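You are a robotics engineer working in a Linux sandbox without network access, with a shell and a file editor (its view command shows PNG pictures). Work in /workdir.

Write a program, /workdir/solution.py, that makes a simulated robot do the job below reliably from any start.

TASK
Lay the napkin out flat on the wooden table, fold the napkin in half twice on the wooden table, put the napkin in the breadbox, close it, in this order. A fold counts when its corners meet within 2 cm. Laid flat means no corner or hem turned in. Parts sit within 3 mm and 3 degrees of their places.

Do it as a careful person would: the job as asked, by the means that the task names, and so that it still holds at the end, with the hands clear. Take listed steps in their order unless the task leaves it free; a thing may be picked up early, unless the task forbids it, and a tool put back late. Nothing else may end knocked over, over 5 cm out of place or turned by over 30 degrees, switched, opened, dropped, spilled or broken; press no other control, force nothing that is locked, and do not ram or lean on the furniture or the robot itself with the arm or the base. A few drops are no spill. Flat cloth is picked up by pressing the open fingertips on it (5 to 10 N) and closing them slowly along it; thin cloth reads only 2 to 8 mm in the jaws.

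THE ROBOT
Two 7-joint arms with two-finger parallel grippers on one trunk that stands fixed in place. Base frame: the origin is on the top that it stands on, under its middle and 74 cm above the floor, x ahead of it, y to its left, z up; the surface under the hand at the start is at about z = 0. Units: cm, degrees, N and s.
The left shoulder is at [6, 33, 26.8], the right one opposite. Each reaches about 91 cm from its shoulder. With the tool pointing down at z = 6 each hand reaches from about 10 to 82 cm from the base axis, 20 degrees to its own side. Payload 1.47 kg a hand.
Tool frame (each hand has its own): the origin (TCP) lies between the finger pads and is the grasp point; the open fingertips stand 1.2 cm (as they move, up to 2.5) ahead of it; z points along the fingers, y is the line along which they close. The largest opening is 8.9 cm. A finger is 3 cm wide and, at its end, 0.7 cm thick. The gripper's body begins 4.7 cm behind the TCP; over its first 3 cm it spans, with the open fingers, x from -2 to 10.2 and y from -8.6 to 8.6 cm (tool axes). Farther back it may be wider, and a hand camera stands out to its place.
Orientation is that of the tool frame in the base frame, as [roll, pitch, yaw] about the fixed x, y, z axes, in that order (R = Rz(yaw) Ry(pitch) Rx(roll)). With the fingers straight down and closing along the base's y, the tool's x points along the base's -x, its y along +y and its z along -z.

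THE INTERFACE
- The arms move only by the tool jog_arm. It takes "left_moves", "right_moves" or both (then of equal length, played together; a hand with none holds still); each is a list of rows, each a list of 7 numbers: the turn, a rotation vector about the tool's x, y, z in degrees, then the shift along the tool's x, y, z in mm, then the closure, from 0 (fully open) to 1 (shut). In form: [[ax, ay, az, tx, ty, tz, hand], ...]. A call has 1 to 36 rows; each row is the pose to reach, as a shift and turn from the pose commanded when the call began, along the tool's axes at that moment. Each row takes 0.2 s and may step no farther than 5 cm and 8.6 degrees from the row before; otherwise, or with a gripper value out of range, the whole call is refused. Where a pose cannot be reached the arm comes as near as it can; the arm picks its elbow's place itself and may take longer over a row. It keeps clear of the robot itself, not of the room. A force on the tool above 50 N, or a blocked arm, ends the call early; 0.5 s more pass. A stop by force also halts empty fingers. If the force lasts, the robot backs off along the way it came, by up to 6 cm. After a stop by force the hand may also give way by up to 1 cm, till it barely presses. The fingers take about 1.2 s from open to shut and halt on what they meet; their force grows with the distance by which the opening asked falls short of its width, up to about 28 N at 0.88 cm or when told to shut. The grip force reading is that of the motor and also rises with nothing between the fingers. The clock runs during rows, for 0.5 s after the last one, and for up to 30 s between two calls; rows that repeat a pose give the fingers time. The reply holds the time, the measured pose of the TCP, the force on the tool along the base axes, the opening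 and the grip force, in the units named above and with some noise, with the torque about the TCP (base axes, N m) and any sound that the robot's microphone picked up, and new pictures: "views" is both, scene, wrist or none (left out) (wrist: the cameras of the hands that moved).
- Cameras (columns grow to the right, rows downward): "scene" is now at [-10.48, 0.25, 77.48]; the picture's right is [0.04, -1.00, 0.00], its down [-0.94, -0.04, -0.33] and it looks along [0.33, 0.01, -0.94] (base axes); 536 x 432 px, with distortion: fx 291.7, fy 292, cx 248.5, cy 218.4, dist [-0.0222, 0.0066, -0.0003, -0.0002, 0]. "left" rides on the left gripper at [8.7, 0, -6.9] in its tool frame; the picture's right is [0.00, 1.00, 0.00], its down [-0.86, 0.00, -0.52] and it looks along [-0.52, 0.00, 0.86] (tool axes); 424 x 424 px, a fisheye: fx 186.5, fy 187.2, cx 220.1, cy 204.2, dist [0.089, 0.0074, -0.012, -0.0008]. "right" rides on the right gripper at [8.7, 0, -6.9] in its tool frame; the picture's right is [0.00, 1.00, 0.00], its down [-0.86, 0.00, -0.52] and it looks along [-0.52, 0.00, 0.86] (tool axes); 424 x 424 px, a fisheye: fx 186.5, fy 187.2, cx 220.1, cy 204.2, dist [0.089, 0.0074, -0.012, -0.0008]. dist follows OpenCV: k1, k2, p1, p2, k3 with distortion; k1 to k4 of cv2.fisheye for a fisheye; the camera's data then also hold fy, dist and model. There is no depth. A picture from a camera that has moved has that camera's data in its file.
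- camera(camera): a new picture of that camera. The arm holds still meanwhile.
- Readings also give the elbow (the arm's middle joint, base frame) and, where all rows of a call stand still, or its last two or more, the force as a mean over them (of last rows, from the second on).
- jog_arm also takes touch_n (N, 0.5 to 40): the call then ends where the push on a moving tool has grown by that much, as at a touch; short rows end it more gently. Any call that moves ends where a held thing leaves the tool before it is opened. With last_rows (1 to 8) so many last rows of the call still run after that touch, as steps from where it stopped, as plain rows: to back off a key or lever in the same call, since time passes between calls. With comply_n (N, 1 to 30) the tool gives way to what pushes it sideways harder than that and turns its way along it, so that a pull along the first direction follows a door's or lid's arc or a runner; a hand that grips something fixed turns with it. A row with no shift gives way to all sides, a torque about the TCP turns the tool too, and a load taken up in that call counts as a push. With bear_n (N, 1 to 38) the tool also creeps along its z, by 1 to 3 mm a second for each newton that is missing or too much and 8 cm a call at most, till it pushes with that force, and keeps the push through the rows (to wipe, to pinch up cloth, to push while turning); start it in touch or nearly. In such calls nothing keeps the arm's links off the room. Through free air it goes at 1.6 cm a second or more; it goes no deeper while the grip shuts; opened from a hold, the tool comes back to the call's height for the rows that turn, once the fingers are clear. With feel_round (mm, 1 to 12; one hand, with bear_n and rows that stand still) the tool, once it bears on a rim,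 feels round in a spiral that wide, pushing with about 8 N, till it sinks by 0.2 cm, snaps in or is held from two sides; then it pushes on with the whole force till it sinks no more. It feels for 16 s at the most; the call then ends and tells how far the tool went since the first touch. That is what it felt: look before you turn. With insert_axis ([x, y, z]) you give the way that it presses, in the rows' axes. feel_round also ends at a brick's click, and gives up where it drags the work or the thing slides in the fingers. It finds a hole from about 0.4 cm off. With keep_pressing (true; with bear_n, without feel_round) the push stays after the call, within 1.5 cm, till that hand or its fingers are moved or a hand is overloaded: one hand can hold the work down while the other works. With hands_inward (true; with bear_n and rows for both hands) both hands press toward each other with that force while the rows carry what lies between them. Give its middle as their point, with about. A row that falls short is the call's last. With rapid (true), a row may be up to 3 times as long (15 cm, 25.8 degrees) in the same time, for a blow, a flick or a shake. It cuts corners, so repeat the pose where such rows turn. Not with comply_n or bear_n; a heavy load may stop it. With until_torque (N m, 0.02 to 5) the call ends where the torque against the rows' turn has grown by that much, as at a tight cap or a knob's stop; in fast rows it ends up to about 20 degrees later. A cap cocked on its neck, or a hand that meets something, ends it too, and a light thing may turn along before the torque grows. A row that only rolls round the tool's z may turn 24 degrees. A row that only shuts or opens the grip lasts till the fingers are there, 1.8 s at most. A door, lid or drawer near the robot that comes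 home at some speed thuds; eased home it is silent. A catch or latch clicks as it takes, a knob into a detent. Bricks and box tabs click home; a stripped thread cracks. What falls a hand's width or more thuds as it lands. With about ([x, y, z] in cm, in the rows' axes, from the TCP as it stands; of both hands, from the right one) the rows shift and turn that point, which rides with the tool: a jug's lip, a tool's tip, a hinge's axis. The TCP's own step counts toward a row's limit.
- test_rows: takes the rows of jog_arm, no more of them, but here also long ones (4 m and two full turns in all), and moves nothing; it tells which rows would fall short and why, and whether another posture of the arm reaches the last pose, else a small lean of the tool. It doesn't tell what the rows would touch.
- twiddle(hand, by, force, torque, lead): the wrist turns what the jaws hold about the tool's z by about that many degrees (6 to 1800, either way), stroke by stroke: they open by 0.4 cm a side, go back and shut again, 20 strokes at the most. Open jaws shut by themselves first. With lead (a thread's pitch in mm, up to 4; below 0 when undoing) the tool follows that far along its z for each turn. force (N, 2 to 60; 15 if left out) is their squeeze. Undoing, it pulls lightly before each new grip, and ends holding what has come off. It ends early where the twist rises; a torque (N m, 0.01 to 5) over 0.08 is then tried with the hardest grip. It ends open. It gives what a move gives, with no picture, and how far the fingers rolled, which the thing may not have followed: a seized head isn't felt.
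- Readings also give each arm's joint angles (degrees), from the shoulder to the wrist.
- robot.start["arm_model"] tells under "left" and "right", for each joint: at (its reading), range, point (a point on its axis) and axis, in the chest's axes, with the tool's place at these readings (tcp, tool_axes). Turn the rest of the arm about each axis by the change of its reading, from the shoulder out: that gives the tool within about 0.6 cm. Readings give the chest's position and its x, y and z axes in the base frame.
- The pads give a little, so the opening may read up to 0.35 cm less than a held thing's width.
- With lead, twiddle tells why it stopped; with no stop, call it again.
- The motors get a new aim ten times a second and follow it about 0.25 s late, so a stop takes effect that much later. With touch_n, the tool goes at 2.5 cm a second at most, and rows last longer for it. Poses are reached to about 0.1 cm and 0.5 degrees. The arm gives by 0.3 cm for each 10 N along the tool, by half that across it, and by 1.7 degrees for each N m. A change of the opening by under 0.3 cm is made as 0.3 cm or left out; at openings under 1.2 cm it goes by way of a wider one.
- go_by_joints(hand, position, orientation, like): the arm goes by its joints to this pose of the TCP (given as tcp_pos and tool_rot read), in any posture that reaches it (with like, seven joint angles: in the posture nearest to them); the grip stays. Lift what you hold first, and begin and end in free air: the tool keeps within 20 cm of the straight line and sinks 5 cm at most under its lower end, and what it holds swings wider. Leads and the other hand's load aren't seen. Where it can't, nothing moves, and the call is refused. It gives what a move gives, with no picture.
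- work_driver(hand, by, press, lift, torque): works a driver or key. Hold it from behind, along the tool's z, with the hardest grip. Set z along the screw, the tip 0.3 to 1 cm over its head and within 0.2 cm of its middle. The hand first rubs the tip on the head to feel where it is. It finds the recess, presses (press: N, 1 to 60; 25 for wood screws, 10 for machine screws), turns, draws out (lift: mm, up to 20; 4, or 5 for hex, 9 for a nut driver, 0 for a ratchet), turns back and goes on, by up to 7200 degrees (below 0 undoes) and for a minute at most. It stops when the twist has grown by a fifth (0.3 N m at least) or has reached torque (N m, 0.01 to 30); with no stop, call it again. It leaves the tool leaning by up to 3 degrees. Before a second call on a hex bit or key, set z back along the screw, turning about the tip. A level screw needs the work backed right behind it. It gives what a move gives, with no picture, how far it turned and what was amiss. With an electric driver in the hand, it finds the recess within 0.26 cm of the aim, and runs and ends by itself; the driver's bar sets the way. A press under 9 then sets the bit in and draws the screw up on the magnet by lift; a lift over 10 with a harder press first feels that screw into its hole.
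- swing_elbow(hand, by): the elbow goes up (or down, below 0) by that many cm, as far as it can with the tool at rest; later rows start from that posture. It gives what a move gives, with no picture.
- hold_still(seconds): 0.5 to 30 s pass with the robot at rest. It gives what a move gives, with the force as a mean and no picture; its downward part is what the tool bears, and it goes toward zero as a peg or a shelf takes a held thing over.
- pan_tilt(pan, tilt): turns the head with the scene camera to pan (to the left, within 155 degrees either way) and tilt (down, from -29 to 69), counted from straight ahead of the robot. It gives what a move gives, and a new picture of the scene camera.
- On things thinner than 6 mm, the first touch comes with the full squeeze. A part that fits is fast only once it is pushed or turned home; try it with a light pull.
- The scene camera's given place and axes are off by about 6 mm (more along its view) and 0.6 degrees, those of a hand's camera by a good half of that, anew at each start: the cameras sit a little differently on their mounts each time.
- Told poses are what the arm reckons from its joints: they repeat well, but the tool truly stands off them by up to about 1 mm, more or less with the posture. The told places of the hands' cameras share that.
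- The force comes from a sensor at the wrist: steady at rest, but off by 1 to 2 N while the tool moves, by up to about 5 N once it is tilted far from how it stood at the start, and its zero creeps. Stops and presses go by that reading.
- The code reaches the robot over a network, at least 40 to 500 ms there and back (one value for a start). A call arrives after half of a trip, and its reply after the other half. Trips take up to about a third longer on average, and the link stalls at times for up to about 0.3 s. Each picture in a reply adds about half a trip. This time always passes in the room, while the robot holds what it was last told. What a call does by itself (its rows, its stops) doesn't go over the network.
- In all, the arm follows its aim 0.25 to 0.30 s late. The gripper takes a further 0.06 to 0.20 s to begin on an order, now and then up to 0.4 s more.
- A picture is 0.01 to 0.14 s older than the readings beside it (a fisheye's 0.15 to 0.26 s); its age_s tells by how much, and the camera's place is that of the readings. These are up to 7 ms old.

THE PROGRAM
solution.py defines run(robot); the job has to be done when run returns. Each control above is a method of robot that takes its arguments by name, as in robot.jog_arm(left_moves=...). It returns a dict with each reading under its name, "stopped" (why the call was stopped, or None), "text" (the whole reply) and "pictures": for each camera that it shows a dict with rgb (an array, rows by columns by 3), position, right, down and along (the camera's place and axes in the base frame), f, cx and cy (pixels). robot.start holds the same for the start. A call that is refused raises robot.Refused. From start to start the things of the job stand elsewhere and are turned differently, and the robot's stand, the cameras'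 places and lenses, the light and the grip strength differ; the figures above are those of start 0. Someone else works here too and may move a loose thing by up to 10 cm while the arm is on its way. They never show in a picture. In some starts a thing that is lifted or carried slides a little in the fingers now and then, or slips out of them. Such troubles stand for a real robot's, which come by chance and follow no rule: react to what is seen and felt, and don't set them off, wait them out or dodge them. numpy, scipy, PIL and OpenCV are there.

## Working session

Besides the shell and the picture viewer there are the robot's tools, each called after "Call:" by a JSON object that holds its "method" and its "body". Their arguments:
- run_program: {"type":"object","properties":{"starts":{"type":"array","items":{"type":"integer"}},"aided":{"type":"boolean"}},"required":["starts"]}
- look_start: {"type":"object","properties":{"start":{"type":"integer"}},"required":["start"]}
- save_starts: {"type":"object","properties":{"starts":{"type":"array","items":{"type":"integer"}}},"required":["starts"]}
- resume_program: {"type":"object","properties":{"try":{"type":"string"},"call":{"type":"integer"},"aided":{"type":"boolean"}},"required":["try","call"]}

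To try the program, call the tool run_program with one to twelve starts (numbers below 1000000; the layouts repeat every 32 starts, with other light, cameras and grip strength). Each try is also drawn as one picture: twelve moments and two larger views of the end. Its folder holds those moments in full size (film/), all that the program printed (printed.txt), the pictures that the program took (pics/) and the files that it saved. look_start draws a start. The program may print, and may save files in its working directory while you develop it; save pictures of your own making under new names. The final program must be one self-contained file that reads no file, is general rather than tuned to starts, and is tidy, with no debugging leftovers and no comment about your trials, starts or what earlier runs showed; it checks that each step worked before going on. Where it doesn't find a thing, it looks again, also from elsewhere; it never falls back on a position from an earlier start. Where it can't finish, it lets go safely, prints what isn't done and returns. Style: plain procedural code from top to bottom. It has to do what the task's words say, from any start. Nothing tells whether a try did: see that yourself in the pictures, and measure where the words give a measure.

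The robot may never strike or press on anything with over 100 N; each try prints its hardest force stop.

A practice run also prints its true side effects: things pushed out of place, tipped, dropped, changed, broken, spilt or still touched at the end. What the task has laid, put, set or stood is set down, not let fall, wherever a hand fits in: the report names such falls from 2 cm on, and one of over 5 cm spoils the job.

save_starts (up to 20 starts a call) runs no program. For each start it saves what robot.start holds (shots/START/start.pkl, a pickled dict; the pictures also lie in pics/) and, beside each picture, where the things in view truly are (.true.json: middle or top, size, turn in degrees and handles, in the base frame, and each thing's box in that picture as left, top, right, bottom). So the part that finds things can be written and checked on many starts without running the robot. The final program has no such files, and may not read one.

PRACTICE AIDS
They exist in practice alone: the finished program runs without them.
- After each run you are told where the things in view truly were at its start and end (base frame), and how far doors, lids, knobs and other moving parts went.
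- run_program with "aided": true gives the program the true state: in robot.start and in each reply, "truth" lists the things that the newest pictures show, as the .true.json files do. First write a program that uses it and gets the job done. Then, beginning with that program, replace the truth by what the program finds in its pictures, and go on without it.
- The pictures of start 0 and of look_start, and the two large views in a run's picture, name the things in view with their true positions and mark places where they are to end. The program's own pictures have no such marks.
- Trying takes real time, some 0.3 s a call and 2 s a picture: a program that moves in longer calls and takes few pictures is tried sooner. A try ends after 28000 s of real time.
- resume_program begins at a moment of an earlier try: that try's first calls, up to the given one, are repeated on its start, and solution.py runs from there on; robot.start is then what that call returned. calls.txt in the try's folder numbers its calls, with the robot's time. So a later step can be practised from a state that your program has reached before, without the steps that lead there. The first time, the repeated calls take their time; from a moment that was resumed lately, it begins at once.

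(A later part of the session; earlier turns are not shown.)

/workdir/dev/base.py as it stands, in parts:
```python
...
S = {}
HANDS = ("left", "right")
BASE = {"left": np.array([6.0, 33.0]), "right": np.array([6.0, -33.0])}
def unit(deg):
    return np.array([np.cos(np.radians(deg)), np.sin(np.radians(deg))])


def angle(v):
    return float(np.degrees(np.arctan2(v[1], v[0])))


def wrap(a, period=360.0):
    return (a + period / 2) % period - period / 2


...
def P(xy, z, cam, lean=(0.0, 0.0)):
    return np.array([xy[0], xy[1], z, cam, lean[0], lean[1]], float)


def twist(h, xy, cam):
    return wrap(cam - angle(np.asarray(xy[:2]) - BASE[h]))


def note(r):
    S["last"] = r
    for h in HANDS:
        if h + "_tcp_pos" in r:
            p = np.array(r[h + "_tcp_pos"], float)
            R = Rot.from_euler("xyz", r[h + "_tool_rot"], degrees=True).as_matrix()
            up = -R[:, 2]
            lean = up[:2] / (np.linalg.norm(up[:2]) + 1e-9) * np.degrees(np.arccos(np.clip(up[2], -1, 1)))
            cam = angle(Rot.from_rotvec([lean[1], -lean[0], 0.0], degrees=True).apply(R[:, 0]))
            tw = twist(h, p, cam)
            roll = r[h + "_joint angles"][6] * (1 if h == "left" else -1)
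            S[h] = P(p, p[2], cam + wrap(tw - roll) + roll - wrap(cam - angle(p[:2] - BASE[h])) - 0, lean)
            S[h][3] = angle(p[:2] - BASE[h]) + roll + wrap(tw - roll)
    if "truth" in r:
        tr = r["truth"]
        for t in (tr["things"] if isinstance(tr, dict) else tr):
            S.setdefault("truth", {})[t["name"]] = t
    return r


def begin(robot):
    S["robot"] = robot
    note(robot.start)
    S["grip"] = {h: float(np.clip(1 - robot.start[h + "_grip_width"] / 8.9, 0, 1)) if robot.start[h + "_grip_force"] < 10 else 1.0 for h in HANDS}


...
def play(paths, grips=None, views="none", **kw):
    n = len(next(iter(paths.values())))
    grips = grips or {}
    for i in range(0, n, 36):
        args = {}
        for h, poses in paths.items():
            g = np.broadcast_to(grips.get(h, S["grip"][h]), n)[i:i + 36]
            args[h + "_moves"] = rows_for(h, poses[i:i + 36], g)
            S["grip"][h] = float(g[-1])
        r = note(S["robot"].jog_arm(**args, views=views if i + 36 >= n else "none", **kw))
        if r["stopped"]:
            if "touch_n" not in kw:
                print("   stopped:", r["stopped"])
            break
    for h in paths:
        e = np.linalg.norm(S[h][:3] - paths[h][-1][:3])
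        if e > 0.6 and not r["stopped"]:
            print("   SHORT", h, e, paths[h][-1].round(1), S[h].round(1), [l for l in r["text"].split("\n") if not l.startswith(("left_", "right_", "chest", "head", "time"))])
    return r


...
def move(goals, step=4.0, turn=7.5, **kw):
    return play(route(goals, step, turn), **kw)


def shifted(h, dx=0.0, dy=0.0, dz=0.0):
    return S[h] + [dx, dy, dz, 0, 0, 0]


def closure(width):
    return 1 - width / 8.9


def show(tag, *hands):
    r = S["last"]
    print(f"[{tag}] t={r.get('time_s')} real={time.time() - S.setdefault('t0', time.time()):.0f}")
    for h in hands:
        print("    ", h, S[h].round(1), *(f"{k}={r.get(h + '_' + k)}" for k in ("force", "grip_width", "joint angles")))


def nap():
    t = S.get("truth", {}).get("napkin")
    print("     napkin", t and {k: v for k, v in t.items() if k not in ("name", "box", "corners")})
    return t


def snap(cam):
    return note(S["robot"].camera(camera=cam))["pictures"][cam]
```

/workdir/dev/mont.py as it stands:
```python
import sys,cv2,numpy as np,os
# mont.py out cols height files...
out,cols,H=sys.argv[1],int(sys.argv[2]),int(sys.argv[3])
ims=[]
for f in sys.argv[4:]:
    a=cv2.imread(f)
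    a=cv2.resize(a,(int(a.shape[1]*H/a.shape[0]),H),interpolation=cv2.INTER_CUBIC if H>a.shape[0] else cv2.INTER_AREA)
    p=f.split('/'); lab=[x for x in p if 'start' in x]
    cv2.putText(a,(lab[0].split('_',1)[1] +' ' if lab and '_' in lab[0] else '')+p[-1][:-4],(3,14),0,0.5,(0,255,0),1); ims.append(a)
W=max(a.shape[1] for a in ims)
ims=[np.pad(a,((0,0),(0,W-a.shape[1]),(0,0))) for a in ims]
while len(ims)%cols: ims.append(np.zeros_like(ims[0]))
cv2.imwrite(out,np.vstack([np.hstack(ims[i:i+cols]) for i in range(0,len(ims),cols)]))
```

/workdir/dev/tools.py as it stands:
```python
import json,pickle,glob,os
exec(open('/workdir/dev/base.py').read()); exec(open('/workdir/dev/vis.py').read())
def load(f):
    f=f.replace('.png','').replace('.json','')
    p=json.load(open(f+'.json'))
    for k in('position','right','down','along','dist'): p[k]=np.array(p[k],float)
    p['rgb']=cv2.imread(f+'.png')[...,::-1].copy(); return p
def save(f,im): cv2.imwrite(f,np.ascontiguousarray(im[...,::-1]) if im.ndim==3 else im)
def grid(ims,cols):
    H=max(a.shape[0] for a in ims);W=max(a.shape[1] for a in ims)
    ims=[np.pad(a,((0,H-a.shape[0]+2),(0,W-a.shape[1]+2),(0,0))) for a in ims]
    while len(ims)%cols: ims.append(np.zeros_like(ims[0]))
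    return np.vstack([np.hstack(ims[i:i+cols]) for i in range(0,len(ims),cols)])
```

```bash
cd /workdir/runs; head -24 005_start17/printed.txt | cut -c1-330; grep -A1 -E "touch|pinch" 005_start0/printed.txt | cut -c1-200; ls 005_start0/pics/*.png | xargs -n1 basename | tr '\n' ' '; cd ..; python3 dev/mont.py pics/a.png 5 400 $(for s in 0 5 8; do ls runs/005_start$s/pics/*_right.png | sed -n '3,7p'; done)
```

```text
[start] t=0.0 real=-0
     left [ 34.7  49.6  33.1 180.   -0.   -0. ] force=[0.0, 0.0, 0.0] grip_width=8.88 joint angles=[-49.4, -29.8, 14.6, 126.7, 7.2, 82.4, 142.4]
     right [ 38.5   7.2  31.1 180.    0.    0. ] force=[0.0, 0.0, 0.0] grip_width=8.88 joint angles=[45.0, 7.5, 6.6, 94.3, -0.8, 78.3, -128.3]
     napkin {'centre': [15.2, 62.5, 1.7], 'top_z': 5.5, 'own_corners': [[12.2, 64.9, 0.6], [14.7, 71.1, 1.9], [27.1, 61.2, 0.1], [9.8, 50.0, 0.1]], 'lies_open': 0.33}
[over] t=7.3 real=11
     left [2.120e+01 6.250e+01 2.000e+01 1.502e+02 0.000e+00 1.000e-01] force=[0.0, 0.0, 0.0] grip_width=8.88 joint angles=[-52.7, -25.7, -9.4, 146.0, -4.7, 59.5, 91.4]
     right [ 34.  -12.   25.  -60.1  -0.1  -0.2] force=[-0.2, -0.1, -0.1] grip_width=8.88 joint angles=[22.4, -25.0, 12.5, 136.9, 5.8, 67.5, 91.7]
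     napkin {'centre': [15.2, 62.5, 1.7], 'top_z': 5.5, 'own_corners': [[12.2, 64.9, 0.6], [14.7, 71.1, 1.9], [27.1, 61.2, 0.1], [9.8, 50.0, 0.1]], 'lies_open': 0.33}
[touch] t=12.1 real=29
     left [ 19.1  65.    2.7 149.7   0.3  -0.2] force=[0.5, 0.4, 2.1] grip_width=4.0 joint angles=[-52.4, 2.5, -15.0, 154.6, 0.6, 22.9, 81.7]
[pinch] t=20.8 real=82
     left [ 1.910e+01  6.510e+01  2.800e+00  1.499e+02 -2.000e-01  1.000e-01] force=[0.0, -0.5, 6.0] grip_width=0.85 joint angles=[-52.6, 2.4, -15.0, 154.5, 2.0, 23.2, 80.5]
   stopped: stopped in row 4 (left hand): the held thing left the tool; the commanded pose is now the measured one
[lifted] t=22.5 real=96
     left [ 19.1  64.9  13.4 149.9  -0.   -0.2] force=[0.1, 0.3, 0.0] grip_width=0.0 joint angles=[-53.3, -16.7, -14.5, 150.4, -5.9, 45.8, 86.8]
     right [ 34.9 -10.7  25.  -72.9  -0.1  -0.1] force=[-0.2, -0.1, 0.2] grip_width=8.88 joint angles=[20.0, -22.0, 15.6, 134.2, 6.4, 67.0, 104.9]
     napkin {'centre': [15.2, 63.0, 1.4], 'top_z': 5.2, 'own_corners': [[12.2, 65.1, 0.4], [14.1, 71.5, 2.2], [27.7, 62.6, 0.1], [10.0, 49.9, 0.1]], 'lies_open': 0.33}
     napkin {'centre': [15.2, 63.0, 1.4], 'top_z': 5.2, 'own_corners': [[12.2, 65.1, 0.4], [14.1, 71.5, 2.2], [27.7, 62.6, 0.1], [10.0, 49.9, 0.1]], 'lies_open': 0.33}
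   stopped: stopped in row 14 (left hand): the arm was blocked (forearm on something outside); the commanded pose is now the measured one
[laid] t=None real=108
     left [ 26.2  40.8  27.5 124.7  -0.   -0.6] force=None grip_width=None joint angles=None
     right [ 34.9 -10.7  25.  -72.8  -0.1  -0.1] force=None grip_width=None joint angles=None
     napkin {'centre': [15.2, 63.0, 1.4], 'top_z': 5.2, 'own_corners': [[12.2, 65.1, 0.4], [14.1, 71.5, 2.2], [27.7, 62.6, 0.1], [10.0, 49.9, 0.1]], 'lies_open': 0.33}
   SHORT right 31.293607973514334 [ 10.   51.9   7.  -90.    0.    0. ] [ 21.2  23.8  15.  -82.3   0.2  -0.1] ['right hand out of reach, approached as far as the arm can: row 10 (row 10: the arm would meet the other arm; short by 0.4 cm and 0.0 degrees)', "right joints allow a turn about the tool's z of: [10.0, -30.0]", 'the lef
[touch] t=11.7 real=27
     left [ 12.1  59.9   2.7 150.1   0.3  -0.2] force=[-0.3, -0.1, 0.8] grip_width=3.75 joint angles=[-54.9, -10.1, -25.6, 168.1, -13.2, 21.4, 82.2]
[pinch] t=15.4 real=47
     left [ 12.1  60.    2.7 150.    0.5  -0.4] force=[-0.3, -0.6, 5.7] grip_width=0.36 joint angles=[-54.9, -9.9, -25.6, 168.0, -13.2, 21.1, 82.2]
--
[touch] t=35.1 real=164
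     right [ 38.    9.9   2.6 -90.1   0.2  -0. ] force=[0.3, 0.1, 0.9] grip_width=4.0 joint angles=[33.4, 31.5, 21.0, 112.6, -17.0, 39.1, 155.0]
[pinch] t=39.7 real=190
     right [ 37.9  10.    2.6 -90.1   0.1  -0.2] force=[-0.8, 0.4, 4.0] grip_width=0.17 joint angles=[33.4, 31.3, 21.0, 112.8, -17.0, 38.7, 155.0]
000_left.png 000_right.png 000_scene.png 001_left.png 001_right.png 003_left.png 006_left.png 008_left.png 008_right.png 008_scene.png 010_right.png 013_right.png 014_right.png 018_right.png 021_left.png 021_right.png 021_scene.png 023_left.png 024_left.png 024_right.png 024_scene.png 
```

View /workdir/pics/a.png

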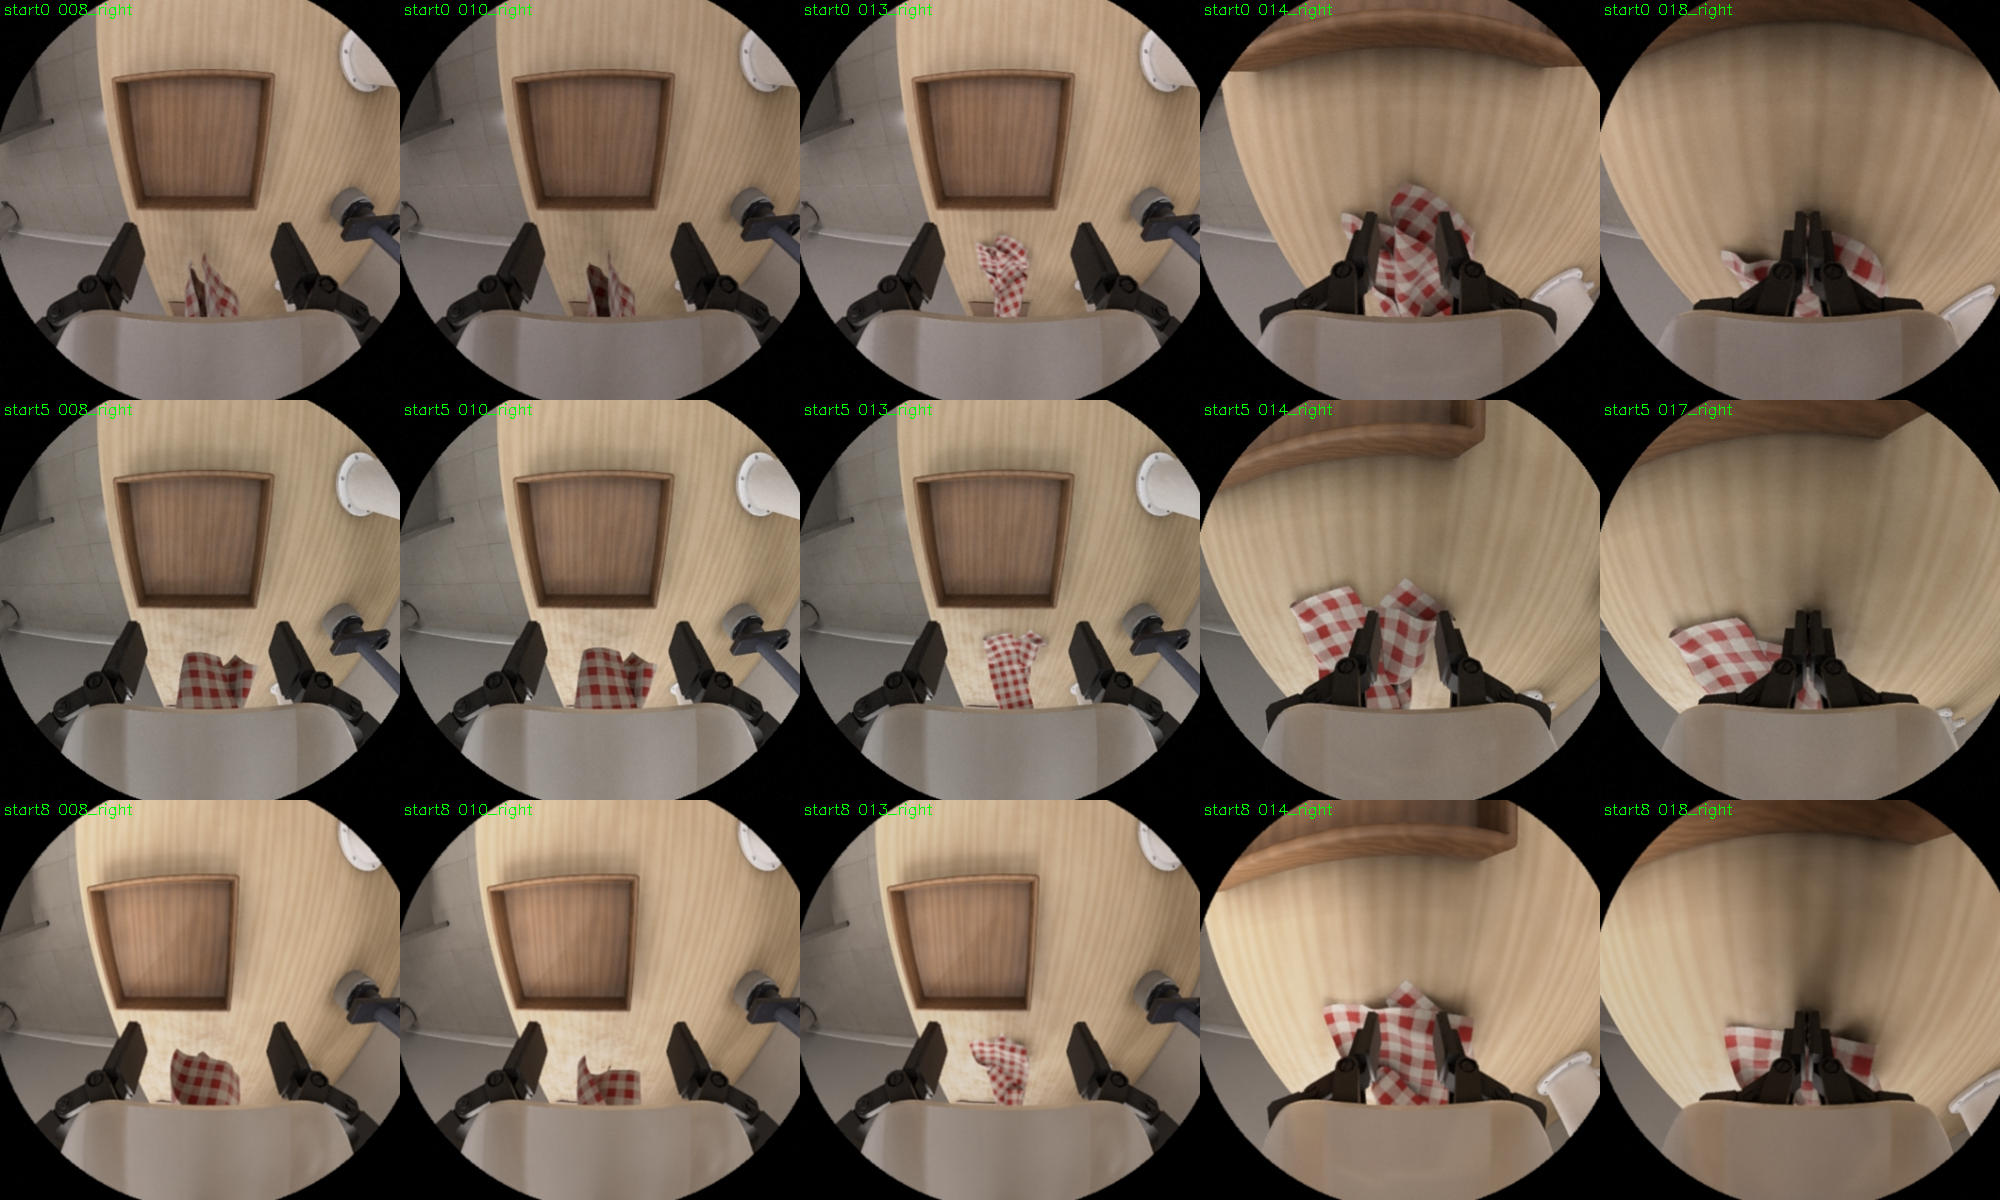

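View /workdir/runs/005_start17/film.png

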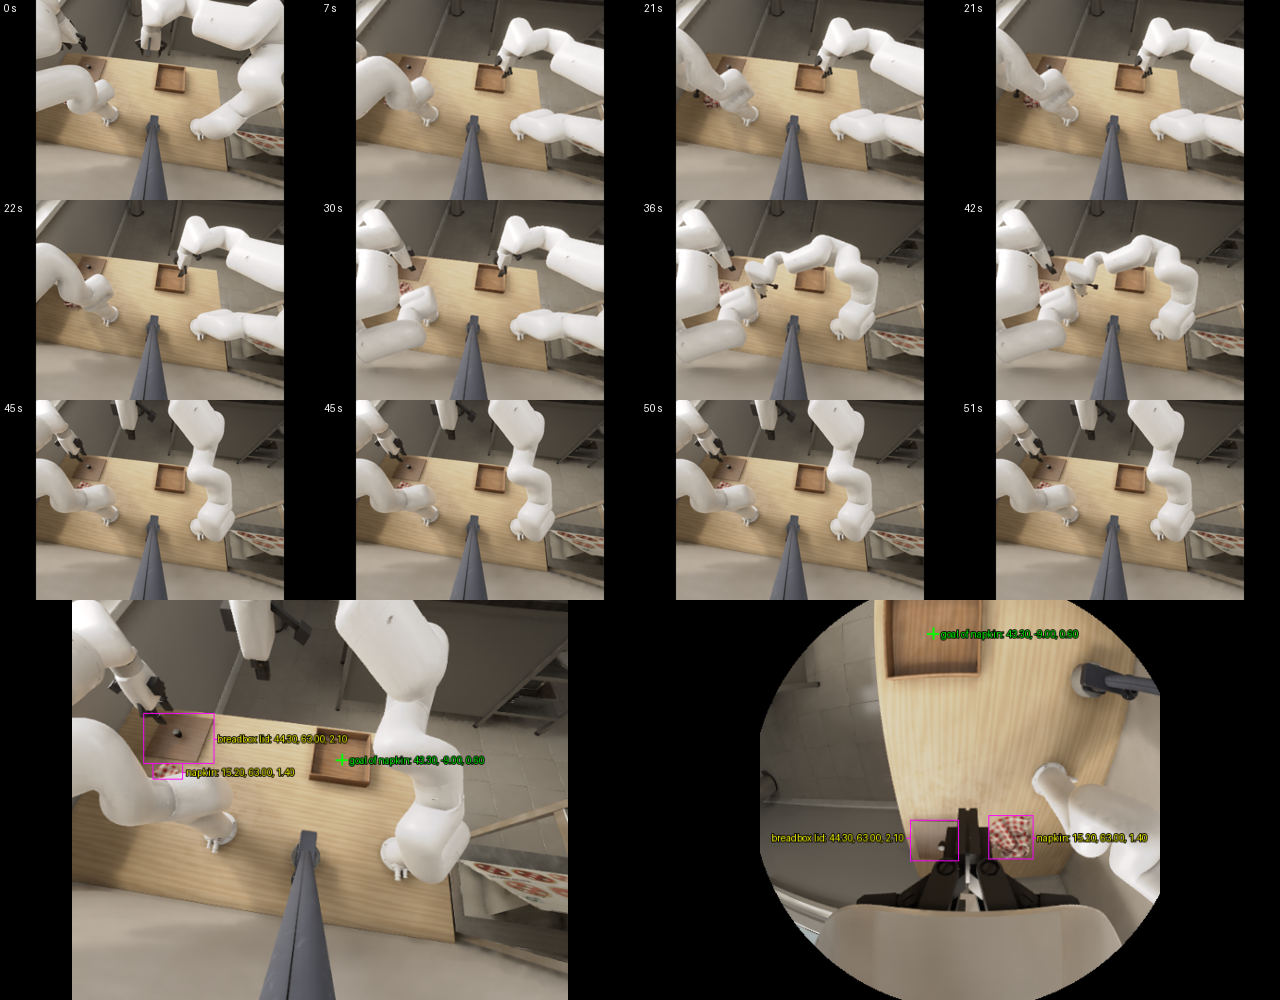

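```bash
cd /workdir/runs; sed -n 24,32p 005_start17/printed.txt | cut -c1-300; for s in 0 5 8; do grep -E "napkin|^\[" 005_start$s/printed.txt | cut -c1-200 | sed -n 7,12p; done; cd ..;  python3 dev/mont.py pics/a.png 4 480 runs/005_start17/pics/00{3,6,7,8}_left.png runs/005_start17/film/0[3-6]*.png 2>&1 | tail -1; ls runs/005_start17/pics/*.png runs/005_start17/film | xargs -n1 basename | tr '\n' ' '
```

```text
   SHORT right 31.293607973514334 [ 10.   51.9   7.  -90.    0.    0. ] [ 21.2  23.8  15.  -82.3   0.2  -0.1] ['right hand out of reach, approached as far as the arm can: row 10 (row 10: the arm would meet the other arm; short by 0.4 cm and 0.0 degrees)', "right joints allow a turn about the tool's 
[touch] t=36.0 real=116
     right [ 21.3  23.7   9.4 -82.2  -0.    0.1] force=[0.1, 0.0, 0.2] grip_width=4.0 joint angles=[48.7, 35.1, 31.7, 96.8, -21.8, 54.4, 170.9]
[pinch] t=39.6 real=122
     right [ 21.3  23.7   9.3 -82.2  -0.    0.1] force=[0.0, 0.1, 0.2] grip_width=0.0 joint angles=[48.7, 35.2, 31.7, 96.9, -21.9, 54.2, 170.9]
   SHORT right 17.569317004368724 [ 36.  33.  48. -90.   0.   0.] [ 34.3  15.8  44.9 -89.4   0.1  -0.2] ['right hand out of reach, approached as far as the arm can: row 12 (row 12: the arm is stretched; short by 3.6 cm and 1.0 degrees)', "left joints allow a turn about the tool's z of: [290.0, -150.
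[lifted] t=45.2 real=134
     left [36.  53.  25.  89.9  0.1 -0.1] force=[-0.1, 0.2, 0.1] grip_width=4.95 joint angles=[-24.3, -22.2, -8.1, 135.0, -3.5, 67.0, 59.4]
     right [ 34.3  15.8  44.9 -89.4   0.1  -0.2] force=[-0.1, 0.1, 0.2] grip_width=0.0 joint angles=[53.7, 39.1, 23.1, 23.3, -16.2, 118.8, 153.4]
[lifted] t=21.7 real=88
     napkin {'centre': [35.6, 5.6, 29.5], 'top_z': 46.6, 'own_corners': [[38.9, 3.0, 12.1], [38.5, 9.5, 42.7], [36.8, 2.5, 34.9], [36.5, 2.9, 10.7]], 'lies_open': 0.09}
     napkin {'centre': [35.5, 5.5, 29.4], 'top_z': 46.6, 'own_corners': [[39.2, 2.8, 12.2], [38.7, 9.5, 42.6], [37.3, 2.4, 34.7], [35.6, 2.3, 10.7]], 'lies_open': 0.09}
[laid] t=None real=137
     napkin {'centre': [36.2, 23.5, 6.5], 'top_z': 19.9, 'own_corners': [[44.1, 11.6, 0.4], [38.4, 33.7, 15.7], [37.6, 26.5, 7.5], [37.9, 8.0, 1.1]], 'lies_open': 0.22}
[touch] t=35.1 real=164
[lifted] t=25.6 real=105
     napkin {'centre': [35.2, -0.6, 25.6], 'top_z': 44.3, 'own_corners': [[29.9, 3.1, 7.6], [37.3, 4.9, 22.9], [35.1, -5.9, 37.5], [33.7, -1.4, 11.8]], 'lies_open': 0.11}
     napkin {'centre': [35.4, -1.0, 25.6], 'top_z': 44.3, 'own_corners': [[30.6, 2.4, 7.4], [38.8, 4.1, 22.8], [35.3, -5.7, 37.5], [33.8, -2.9, 11.8]], 'lies_open': 0.11}
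[laid] t=None real=138
     napkin {'centre': [34.7, 15.9, 6.0], 'top_z': 21.4, 'own_corners': [[30.2, 2.7, 0.1], [36.0, 24.9, 0.1], [34.8, 18.6, 14.4], [35.4, 3.4, 0.5]], 'lies_open': 0.22}
[touch] t=36.3 real=159
[lifted] t=22.1 real=94
     napkin {'centre': [35.8, 10.4, 27.6], 'top_z': 45.4, 'own_corners': [[36.7, 9.5, 9.1], [33.6, 14.5, 30.2], [35.7, 6.2, 32.2], [41.3, 6.3, 11.2]], 'lies_open': 0.1}
     napkin {'centre': [35.6, 11.3, 27.4], 'top_z': 45.4, 'own_corners': [[35.2, 14.1, 8.8], [38.5, 16.9, 29.9], [36.0, 6.3, 32.2], [40.1, 8.7, 10.8]], 'lies_open': 0.1}
[laid] t=None real=135
     napkin {'centre': [36.0, 27.9, 6.1], 'top_z': 20.4, 'own_corners': [[37.3, 13.1, 0.1], [34.5, 40.3, 5.0], [36.5, 29.5, 7.2], [45.7, 15.8, 0.8]], 'lies_open': 0.23}
[touch] t=35.0 real=161
AttributeError: 'NoneType' object has no attribute 'shape'
000_left.png 000_right.png 000_scene.png 001_left.png 001_right.png 003_left.png 006_left.png 008_left.png 008_right.png 008_scene.png 010_right.png 013_right.png 014_right.png 018_right.png 021_left.png 021_right.png 021_scene.png 023_left.png 024_left.png 024_right.png 024_scene.png film: 00_0s.png 01_7s.png 02_21s.png 03_21s.png 04_22s.png 05_30s.png 06_36s.png 07_42s.png 08_45s.png 09_45s.png 10_50s.png 11_51s.png 
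```

```bash
cd /workdir/dev; cat > vis.py <<'EOF'
RES = 0.2
X0, X1, Y0, Y1 = -24.0, 72.0, -50.0, 100.0
GX, GY = np.meshgrid(np.arange(X1, X0, -RES), np.arange(Y1, Y0, -RES), indexing="ij")


def project(pic, pts):
    d = np.asarray(pts, float) - pic["position"]
    x, y, z = d @ pic["right"], d @ pic["down"], d @ pic["along"]
    k = pic["dist"]
    if pic["model"] == "fisheye":
        r = np.hypot(x, y) + 1e-9
        th = np.arctan2(r, z)
        s = th * (1 + k[0] * th**2 + k[1] * th**4 + k[2] * th**6 + k[3] * th**8) / r
        a, b, ok = x * s, y * s, th < 1.06
    else:
        zz = np.maximum(z, 1e-3)
        x, y = x / zz, y / zz
        r2 = np.minimum(x * x + y * y, 4.0)
        s = 1 + k[0] * r2 + k[1] * r2**2 + k[4] * r2**3
        a = x * s + 2 * k[2] * x * y + k[3] * (r2 + 2 * x * x)
        b = y * s + k[2] * (r2 + 2 * y * y) + 2 * k[3] * x * y
        ok = z > 1
    u, v = pic["f"] * a + pic["cx"], pic["fy"] * b + pic["cy"]
    h, w = pic["rgb"].shape[:2]
    return u, v, ok & (u > 1) & (u < w - 2) & (v > 1) & (v < h - 2)


def to_xy(cols_rows):
    p = np.asarray(cols_rows, float)
    return np.stack([X1 - p[..., 1] * RES, Y1 - p[..., 0] * RES], -1)


def to_px(xy):
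    p = np.asarray(xy, float)
    return np.stack([(Y1 - p[..., 1]) / RES, (X1 - p[..., 0]) / RES], -1)


def sample(img, xy):
    p = to_px(xy).astype(np.float32)
    q = p.reshape(-1, 1, 2) if p.ndim != 3 else p
    return cv2.remap(img.astype(np.float32), q[..., 0], q[..., 1], cv2.INTER_LINEAR).reshape(p.shape[:-1])


def disc(cm):
    n = 2 * int(round(cm / RES)) + 1
    return cv2.getStructuringElement(cv2.MORPH_ELLIPSE, (n, n))


def own_hand(pic):
    """Pixels of a hand camera that show its own fingers or housing."""
    g = cv2.GaussianBlur(pic["rgb"].max(2).astype(np.float32), (0, 0), 0.8)
    hide = np.zeros(g.shape, np.uint8)
    if pic["model"] == "fisheye":
        hide[215:] = g[215:] < 0.36 * np.percentile(g[40:300, 100:330], 70)
        hide = cv2.dilate(cv2.morphologyEx(hide, cv2.MORPH_OPEN, np.ones((5, 5), np.uint8)), np.ones((5, 5), np.uint8))
        hide[322:] = 1
    return hide


def top_view(pic, z=0.15):
    u, v, ok = project(pic, np.stack([GX, GY, np.full_like(GX, z)], -1))
    u, v = u.astype(np.float32), v.astype(np.float32)
    ok &= cv2.remap(own_hand(pic), u, v, cv2.INTER_NEAREST) == 0
    src = pic["rgb"].astype(np.float32)
    rgb = cv2.GaussianBlur(cv2.remap(cv2.GaussianBlur(src, (0, 0), 0.5), u, v, cv2.INTER_LINEAR), (0, 0), 0.7)
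    log = np.log(rgb + 2)
    red, yellow = log[..., 0] - log[..., 1], log[..., 1] - log[..., 2]
    on = ok & (GX > -10) & (GX < 52) & (GY > -45) & (GY < 80)
    bright = on & (log[..., 1] > np.percentile(log[..., 1][on], 30))
    wood = bright & (yellow > np.percentile(yellow[bright], 80) - 0.1)
    wood &= red < np.percentile(red[wood], 30) + 0.06
    return {"rgb": rgb, "ok": ok, "red": red - np.median(red[wood]), "yellow": yellow - np.median(yellow[wood]), "light": log[..., 1] - np.median(log[..., 1][wood]), "eye": np.array(pic["position"])}


def cloth_mask(view):
    checks = (view["ok"] & (view["red"] > 0.36) & (view["yellow"] < -0.1 + 0.15 * view["red"])).astype(np.uint8)
    checks = cv2.morphologyEx(checks, cv2.MORPH_OPEN, np.ones((2, 2), np.uint8))
    if checks.sum() < 30:
        return np.zeros_like(checks)
    near = cv2.dilate(checks, disc(3.0)) > 0
    level = 0.5 * np.median(view["yellow"][(cv2.dilate(checks, disc(1.0)) > 0) & (view["yellow"] < -0.08)])
    mask = (view["ok"] & near & ((view["yellow"] < level) | (checks > 0))).astype(np.uint8)
    mask = cv2.morphologyEx(cv2.morphologyEx(mask, cv2.MORPH_CLOSE, disc(0.4)), cv2.MORPH_OPEN, np.ones((3, 3), np.uint8))
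    n, labels = cv2.connectedComponents(mask)
    best = np.argmax(np.bincount(labels[checks > 0], minlength=n)[1:]) + 1
    rim = max(cv2.findContours((labels == best).astype(np.uint8), cv2.RETR_EXTERNAL, cv2.CHAIN_APPROX_NONE)[0], key=len)
    return cv2.drawContours(np.zeros_like(mask), [rim], 0, 1, -1)


def outline(mask):
    """The mask's rim as points 0.2 cm apart, counterclockwise seen from above."""
    rims = cv2.findContours(mask, cv2.RETR_EXTERNAL, cv2.CHAIN_APPROX_NONE)[0]
    if not rims:
        return np.zeros((0, 2))
    p = to_xy(max(rims, key=len)[:, 0])
    if np.sum(p[:, 0] * np.roll(p[:, 1], -1) - p[:, 1] * np.roll(p[:, 0], -1)) < 0:
        p = p[::-1]
    p = (p + np.roll(p, 1, 0) + np.roll(p, -1, 0)) / 3
    p = np.vstack([p, p[:1]])
    s = np.r_[0, np.cumsum(np.linalg.norm(np.diff(p, axis=0), axis=1))]
    t = np.arange(0, s[-1], 0.2)
    return np.stack([np.interp(t, s, p[:, 0]), np.interp(t, s, p[:, 1])], -1)
EOF
cat >> tools.py <<'EOF'
def draw(view,mask,pts=(),pad=6,scale=2,centre=None,half=None,label=''):
    im=np.clip(view['rgb'],0,255).astype(np.uint8); im[~view['ok']]//=3
    o=outline(mask)
    if centre is None:
        if len(o)==0: return np.zeros((50,50,3),np.uint8)
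        centre=(o.max(0)+o.min(0))/2; half=half or (o.max(0)-o.min(0)).max()/2+pad
    a=to_px(np.array(centre)+half).astype(int).clip(0); b=to_px(np.array(centre)-half).astype(int)
    im=cv2.resize(im[a[1]:b[1],a[0]:b[0]],None,fx=scale,fy=scale,interpolation=cv2.INTER_CUBIC)
    f=lambda p:tuple(((to_px(p)-a+0.5)*scale-0.5).round().astype(int).tolist())
    for p in o[::2]: cv2.circle(im,f(p),0,(0,255,0),-1)
    for p,txt,col in pts:
        cv2.circle(im,f(p),4,col,1); cv2.putText(im,txt,tuple(np.add(f(p),(5,-3)).tolist()),0,0.45,col,1)
    cv2.putText(im,label,(3,14),0,0.5,(0,255,255),1)
    return im
EOF
python3 - <<'EOF'
exec(open('/workdir/dev/tools.py').read())
ims=[]
fs=[f'/workdir/shots/{i}/pics/000_left' for i in [3,8,17,18,22,27,28]]+[f'/workdir/runs/005_start{i}/pics/001_left' for i in (0,5,8,17)]+['/workdir/runs/004_start1/pics/001_left']+[f'/workdir/runs/005_start{i}/pics/{k}_right' for i in (0,5,8) for k in('013','014')]
for f in fs:
    t=time.time();v=top_view(load(f)); m=cloth_mask(v); 
    ims.append(draw(v,m,half=16,label=f[-28:]))
print(time.time()-t)
save('/workdir/pics/a.png',grid(ims,6))
EOF
```

```text
0.055748939514160156
```

View /workdir/pics/a.png

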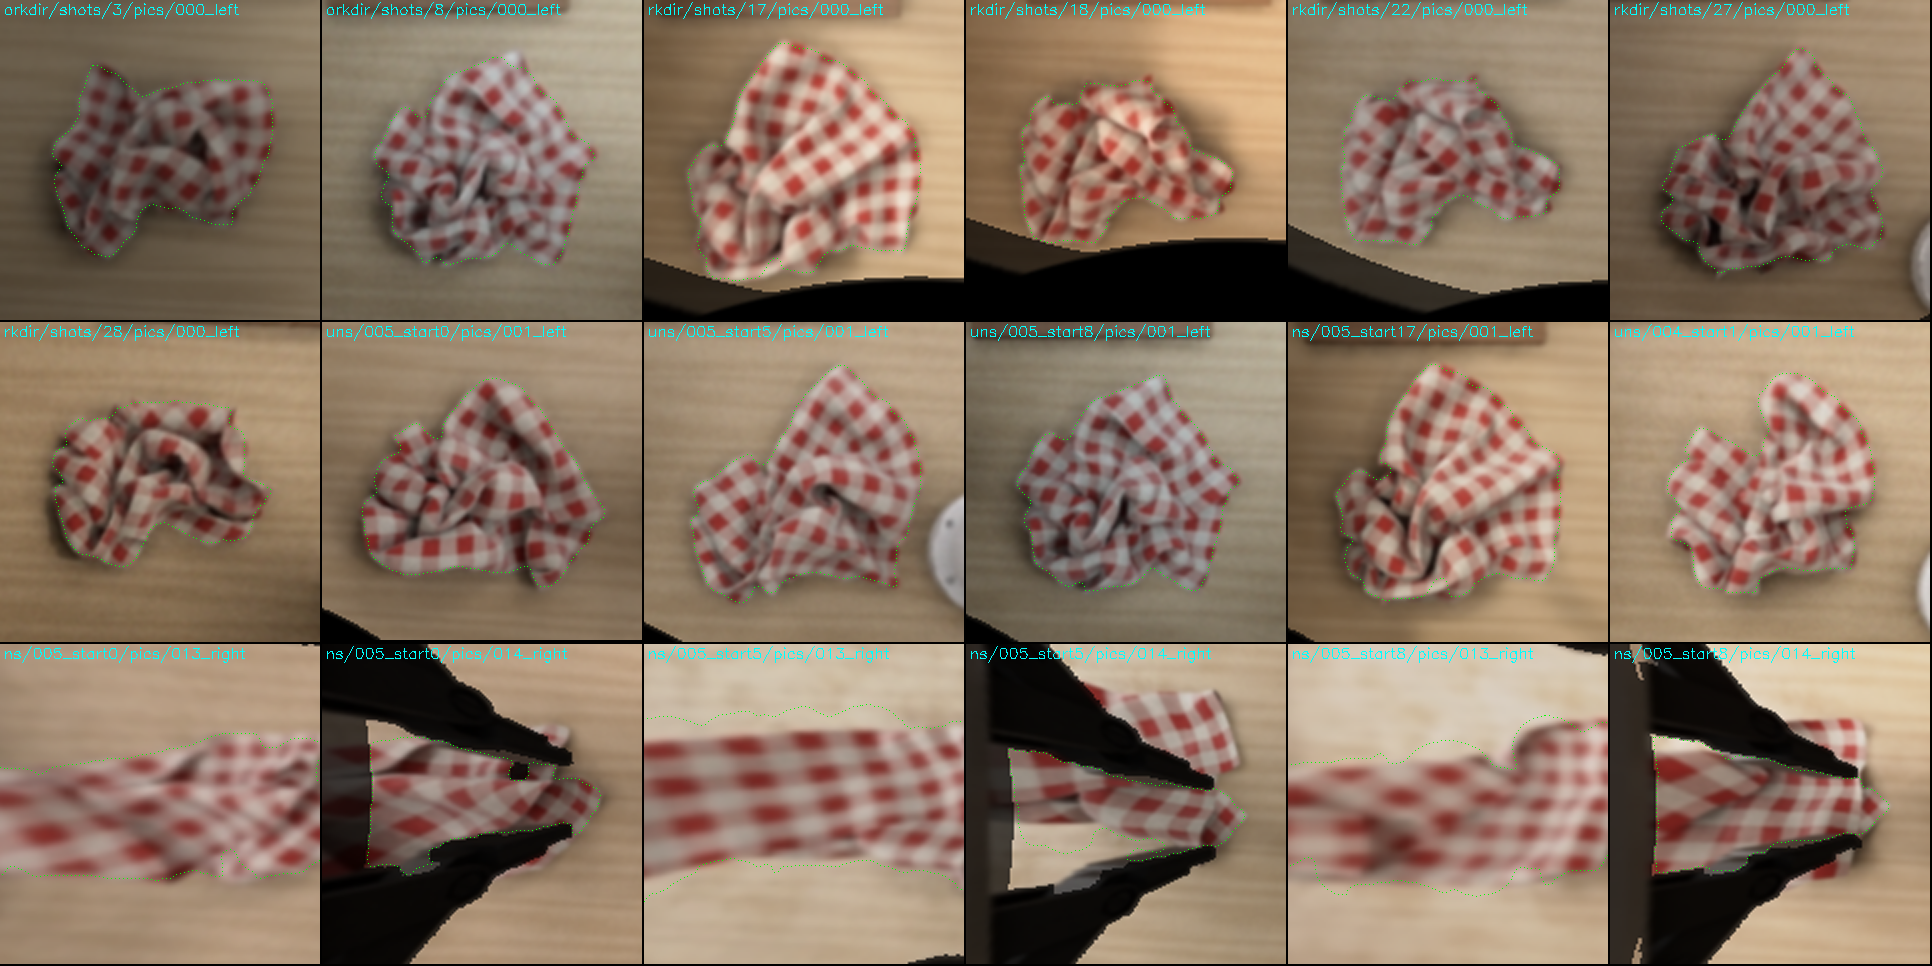

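```bash
cd /workdir/dev; python3 - <<'EOF'
s=open('vis.py').read()
old=s[s.index('    level = 0.5 * np.median'):s.index('    mask = cv2.morphologyEx(cv2.morphologyEx(mask')]
new='''    inner = (cv2.dilate(checks, disc(1.0)) > 0) & (cv2.erode(near.astype(np.uint8), disc(3.0)) > 0) | (checks > 0)
    cloth = np.median(view["yellow"][inner])
    wood = (view["ok"] & ~near & (view["yellow"] > cloth + 0.06) & (view["red"] < 0.09)).astype(np.float32)
    level = (cloth + (cv2.GaussianBlur(view["yellow"] * wood, (0, 0), 12)) / (cv2.GaussianBlur(wood, (0, 0), 12) + 1e-3)) / 2
    mask = (view["ok"] & near & ((view["yellow"] < level) | (checks > 0))).astype(np.uint8)
'''
open('vis.py','w').write(s.replace(old,new))
s=open('base.py').read()
s=s.replace('''            S[h] = P(p, p[2], cam + wrap(tw - roll) + roll - wrap(cam - angle(p[:2] - BASE[h])) - 0, lean)
            S[h][3] = angle(p[:2] - BASE[h]) + roll + wrap(tw - roll)
''','''            S[h] = P(p, p[2], angle(p[:2] - BASE[h]) + roll + wrap(tw - roll), lean)
''')
s=s.replace('S = {}\n','''S = {}
np.set_printoptions(suppress=True, linewidth=200)


def log(*a):
    with open("log.txt", "a") as f:
        print(*a, file=f)

''')
s=s.replace('print("   stopped','log("   stopped').replace('print("   SHORT"','log("   SHORT"').replace('    print(f"[{tag}]','    log(f"[{tag}]').replace('print("    ", h','log("    ", h').replace('print("     napkin"','log("     napkin"')
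s=s.replace('''    S["last"] = r
''','''    S["n"] = S.get("n", -1) + 1
    if "time_s" in r:
        S["last"] = r
''').replace("t={r.get('time_s')}","call={S['n']} t={r.get('time_s')}")
s=s.replace('{k: v for k, v in t.items() if k not in ("name", "box", "corners")})','(t["own_corners"], t["lies_open"], t["top_z"]))')
s=s.replace('''def snap(cam):
    return note(S["robot"].camera(camera=cam))["pictures"][cam]
''','''def snap(cam, tag="pic"):
    pic = note(S["robot"].camera(camera=cam))["pictures"][cam]
    keep(pic, tag)
    return pic


def keep(pic, tag):
    import pickle
    pickle.dump({"pic": pic, "truth": S.get("truth"), "hands": {h: S[h] for h in HANDS}}, open(f"k{S['n']:03d}_{tag}.pkl", "wb"))


def air(h, xy, z, cam):
    """A pose that leans toward the arm's base as far as its reach needs."""
    out = np.asarray(xy[:2], float) - BASE[h]
    r = np.linalg.norm(out)
    for t in range(0, 85):
        c, s = unit(t)
        if np.hypot(r - 24.7 * s - 7.6 * c, z + 24.7 * c - 7.6 * s - 26.8) < 61:
            break
    return P(xy, z, cam, -out / r * t)


def either(h, xy, cam):
    return cam if abs(twist(h, xy, cam)) < 155 else cam + 180
''')
open('base.py','w').write(s)
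EOF
cat > e3.py <<'EOF'
def pinch(targets, width=4.0, rows=4):
    move({h: [air(h, xy, 10, cam), air(h, xy, 3.6, cam)] for h, (xy, cam) in targets.items()}, grips={h: closure(width) for h in targets})
    for h in targets:
        move({h: shifted(h, dz=-2)}, step=1, touch_n=4)
    play({h: [shifted(h, dz=-0.15)] * (rows + 1) for h in targets}, grips={h: np.linspace(closure(width), 1, rows + 1) for h in targets})
    show("pinch", *targets)


def release(h, width=4.0):
    play({h: [S[h]]}, grips={h: closure(width)})


def corners():
    return np.array(S["truth"]["napkin"]["own_corners"])


def hang_and_lay(yb, z_end):
    h = "left"
    p = S[h]
    out = p[:2] - BASE[h]
    r = np.linalg.norm(out)
    way = [air(h, p[:2], 14, p[3]), air(h, BASE[h] + out / r * max(r, 34), 48, p[3])]
    if p[1] > 40:
        way.append(air(h, [42, 36], 52, 90))
    way.append(air(h, [40, yb + 5], 52, 90))
    move({h: way, "right": P([30, yb - 14], 25, 0)})
    snap("scene", "hang"); show("hang", h); nap()
    move({h: [air(h, [40, yb + 5], 49, 90), air(h, [40, yb + 25], 31, 90), air(h, [40, yb + 44], 14, 90), air(h, [40, yb + 50], z_end, 90)]}, step=3.5)


def run(robot):
    begin(robot)
    t = nap()
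    yb = S["truth"]["breadbox"]["centre"][1] + 12
    xe = S["truth"]["wooden table"]["top"][0] + 39
    c = np.array(t["centre"][:2])
    move({"left": P(BASE["left"] + unit(angle(c - BASE["left"]) - 5) * max(30, np.linalg.norm(c - BASE["left"])), 20, 150), "right": P([36, yb - 10], 25, 90)}, turn=8.3)
    o = outline(cloth_mask(top_view(snap("left", "heap"), 1.0)))
    o = o[np.linalg.norm(o - BASE["left"], axis=1) > 27]
    tip = o[np.argmax(np.linalg.norm(o - c, axis=1))]
    d = angle(tip - c)
    pinch({"left": (tip - unit(d) * 2, either("left", tip, d))})
    hang_and_lay(yb, 6)
    release("left")
    move({"left": [shifted("left", dz=10), P([38, yb + 14], 24, 90)]})
    o = outline(cloth_mask(top_view(snap("left", "laid1")))); show("laid1"); nap()
    tip = o[np.argmin(o[:, 1])]
    d = angle(tip - o[np.linalg.norm(o - tip, axis=1) < 4].mean(0))
    pinch({"left": (tip - unit(d) * 2, either("left", tip, d))})
    hang_and_lay(yb, 6)
    move({"right": air("right", [40, yb + 18], 20, -90)}, turn=8.3)
    o = outline(cloth_mask(top_view(snap("right", "laid2")))); show("laid2", *HANDS); nap()
    i = np.argmin(o[:, 1])
    o = np.roll(o, -i, 0)
    j = np.argmax(np.linalg.norm(o - o[0], axis=1) > 10)
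    d = angle(o[j + 8] - o[j - 8]) - 90
    pinch({"right": (o[j] - unit(d) * 1.8, either("right", o[j], d))})
    gap = np.linalg.norm(S["left"][:2] - S["right"][:2])
    log("gap", gap)
    gap = min(gap - 2, 36)
    move({"left": [shifted("left", dz=5, dy=-3), air("left", [34, yb + 3 + gap], 36, 90)], "right": [shifted("right", dz=8), air("right", [34, yb + 3], 36, -90)]})
    show("up", *HANDS); nap()
    move({"left": shifted("left", dy=10)}, step=1, touch_n=2.5)
    snap("scene", "two"); show("taut", *HANDS); nap()
    gap = S["left"][1] - S["right"][1] - 1
    move({"left": [air("left", [32, yb + 3 + gap], 30, 90), air("left", [50, yb + 3 + gap], 10, 90), air("left", [51, yb + 3 + gap], 6, 90)],
          "right": [air("right", [32, yb + 3], 30, -90), air("right", [50, yb + 3], 10, -90), air("right", [51, yb + 5], 4, -90)]}, step=3)
    release("right")
    move({"right": [shifted("right", dz=10), air("right", [36, yb + 18], 22, 180)]}, turn=8.3)
    o = outline(cloth_mask(top_view(snap("right", "laid3")))); show("laid3", *HANDS); nap()
    tip = o[np.argmin(o[:, 0])]
    d = angle(tip - o[np.linalg.norm(o - tip, axis=1) < 4].mean(0))
    pinch({"right": (tip - unit(d) * 2, either("right", tip, d))})
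    x = xe - 3
    move({"left": [shifted("left", dz=10, dy=-3), air("left", [x - 2, yb + 25], 38, 45), air("left", [x, yb + 3], 38, 0)], "right": [shifted("right", dz=12), air("right", [x - 26, yb + 12], 38, 180), air("right", [x - 28, yb + 3], 38, 180)]})
    move({"right": shifted("right", dx=-8)}, step=1, touch_n=2.5)
    snap("scene", "two"); show("taut", *HANDS); nap()
    xr = S["right"][0] + 0.5
    move({"left": [air("left", [x, yb + 2], 35, 0), air("left", [x, yb + 32], 7, 0), air("left", [x, yb + 38], 3, 0)],
          "right": [P([xr, yb + 2], 35, 180), P([xr, yb + 32], 7, 180, (0, -25)), P([xr, yb + 38], 3.3, 180, (0, -25))]}, step=3)
    show("down", *HANDS); nap()
    play({h: [S[h]] for h in HANDS}, grips={h: closure(3) for h in HANDS})
    move({"left": [shifted("left", dz=10), air("left", [38, yb + 20], 28, 0)], "right": [shifted("right", dz=10, dy=-5), P([30, yb - 14], 25, 90)]}, turn=8.3)
    snap("left", "flat"); show("flat", *HANDS); nap()
EOF
cat base.py vis.py e3.py > ../solution.py
```

```text
(no output)
```

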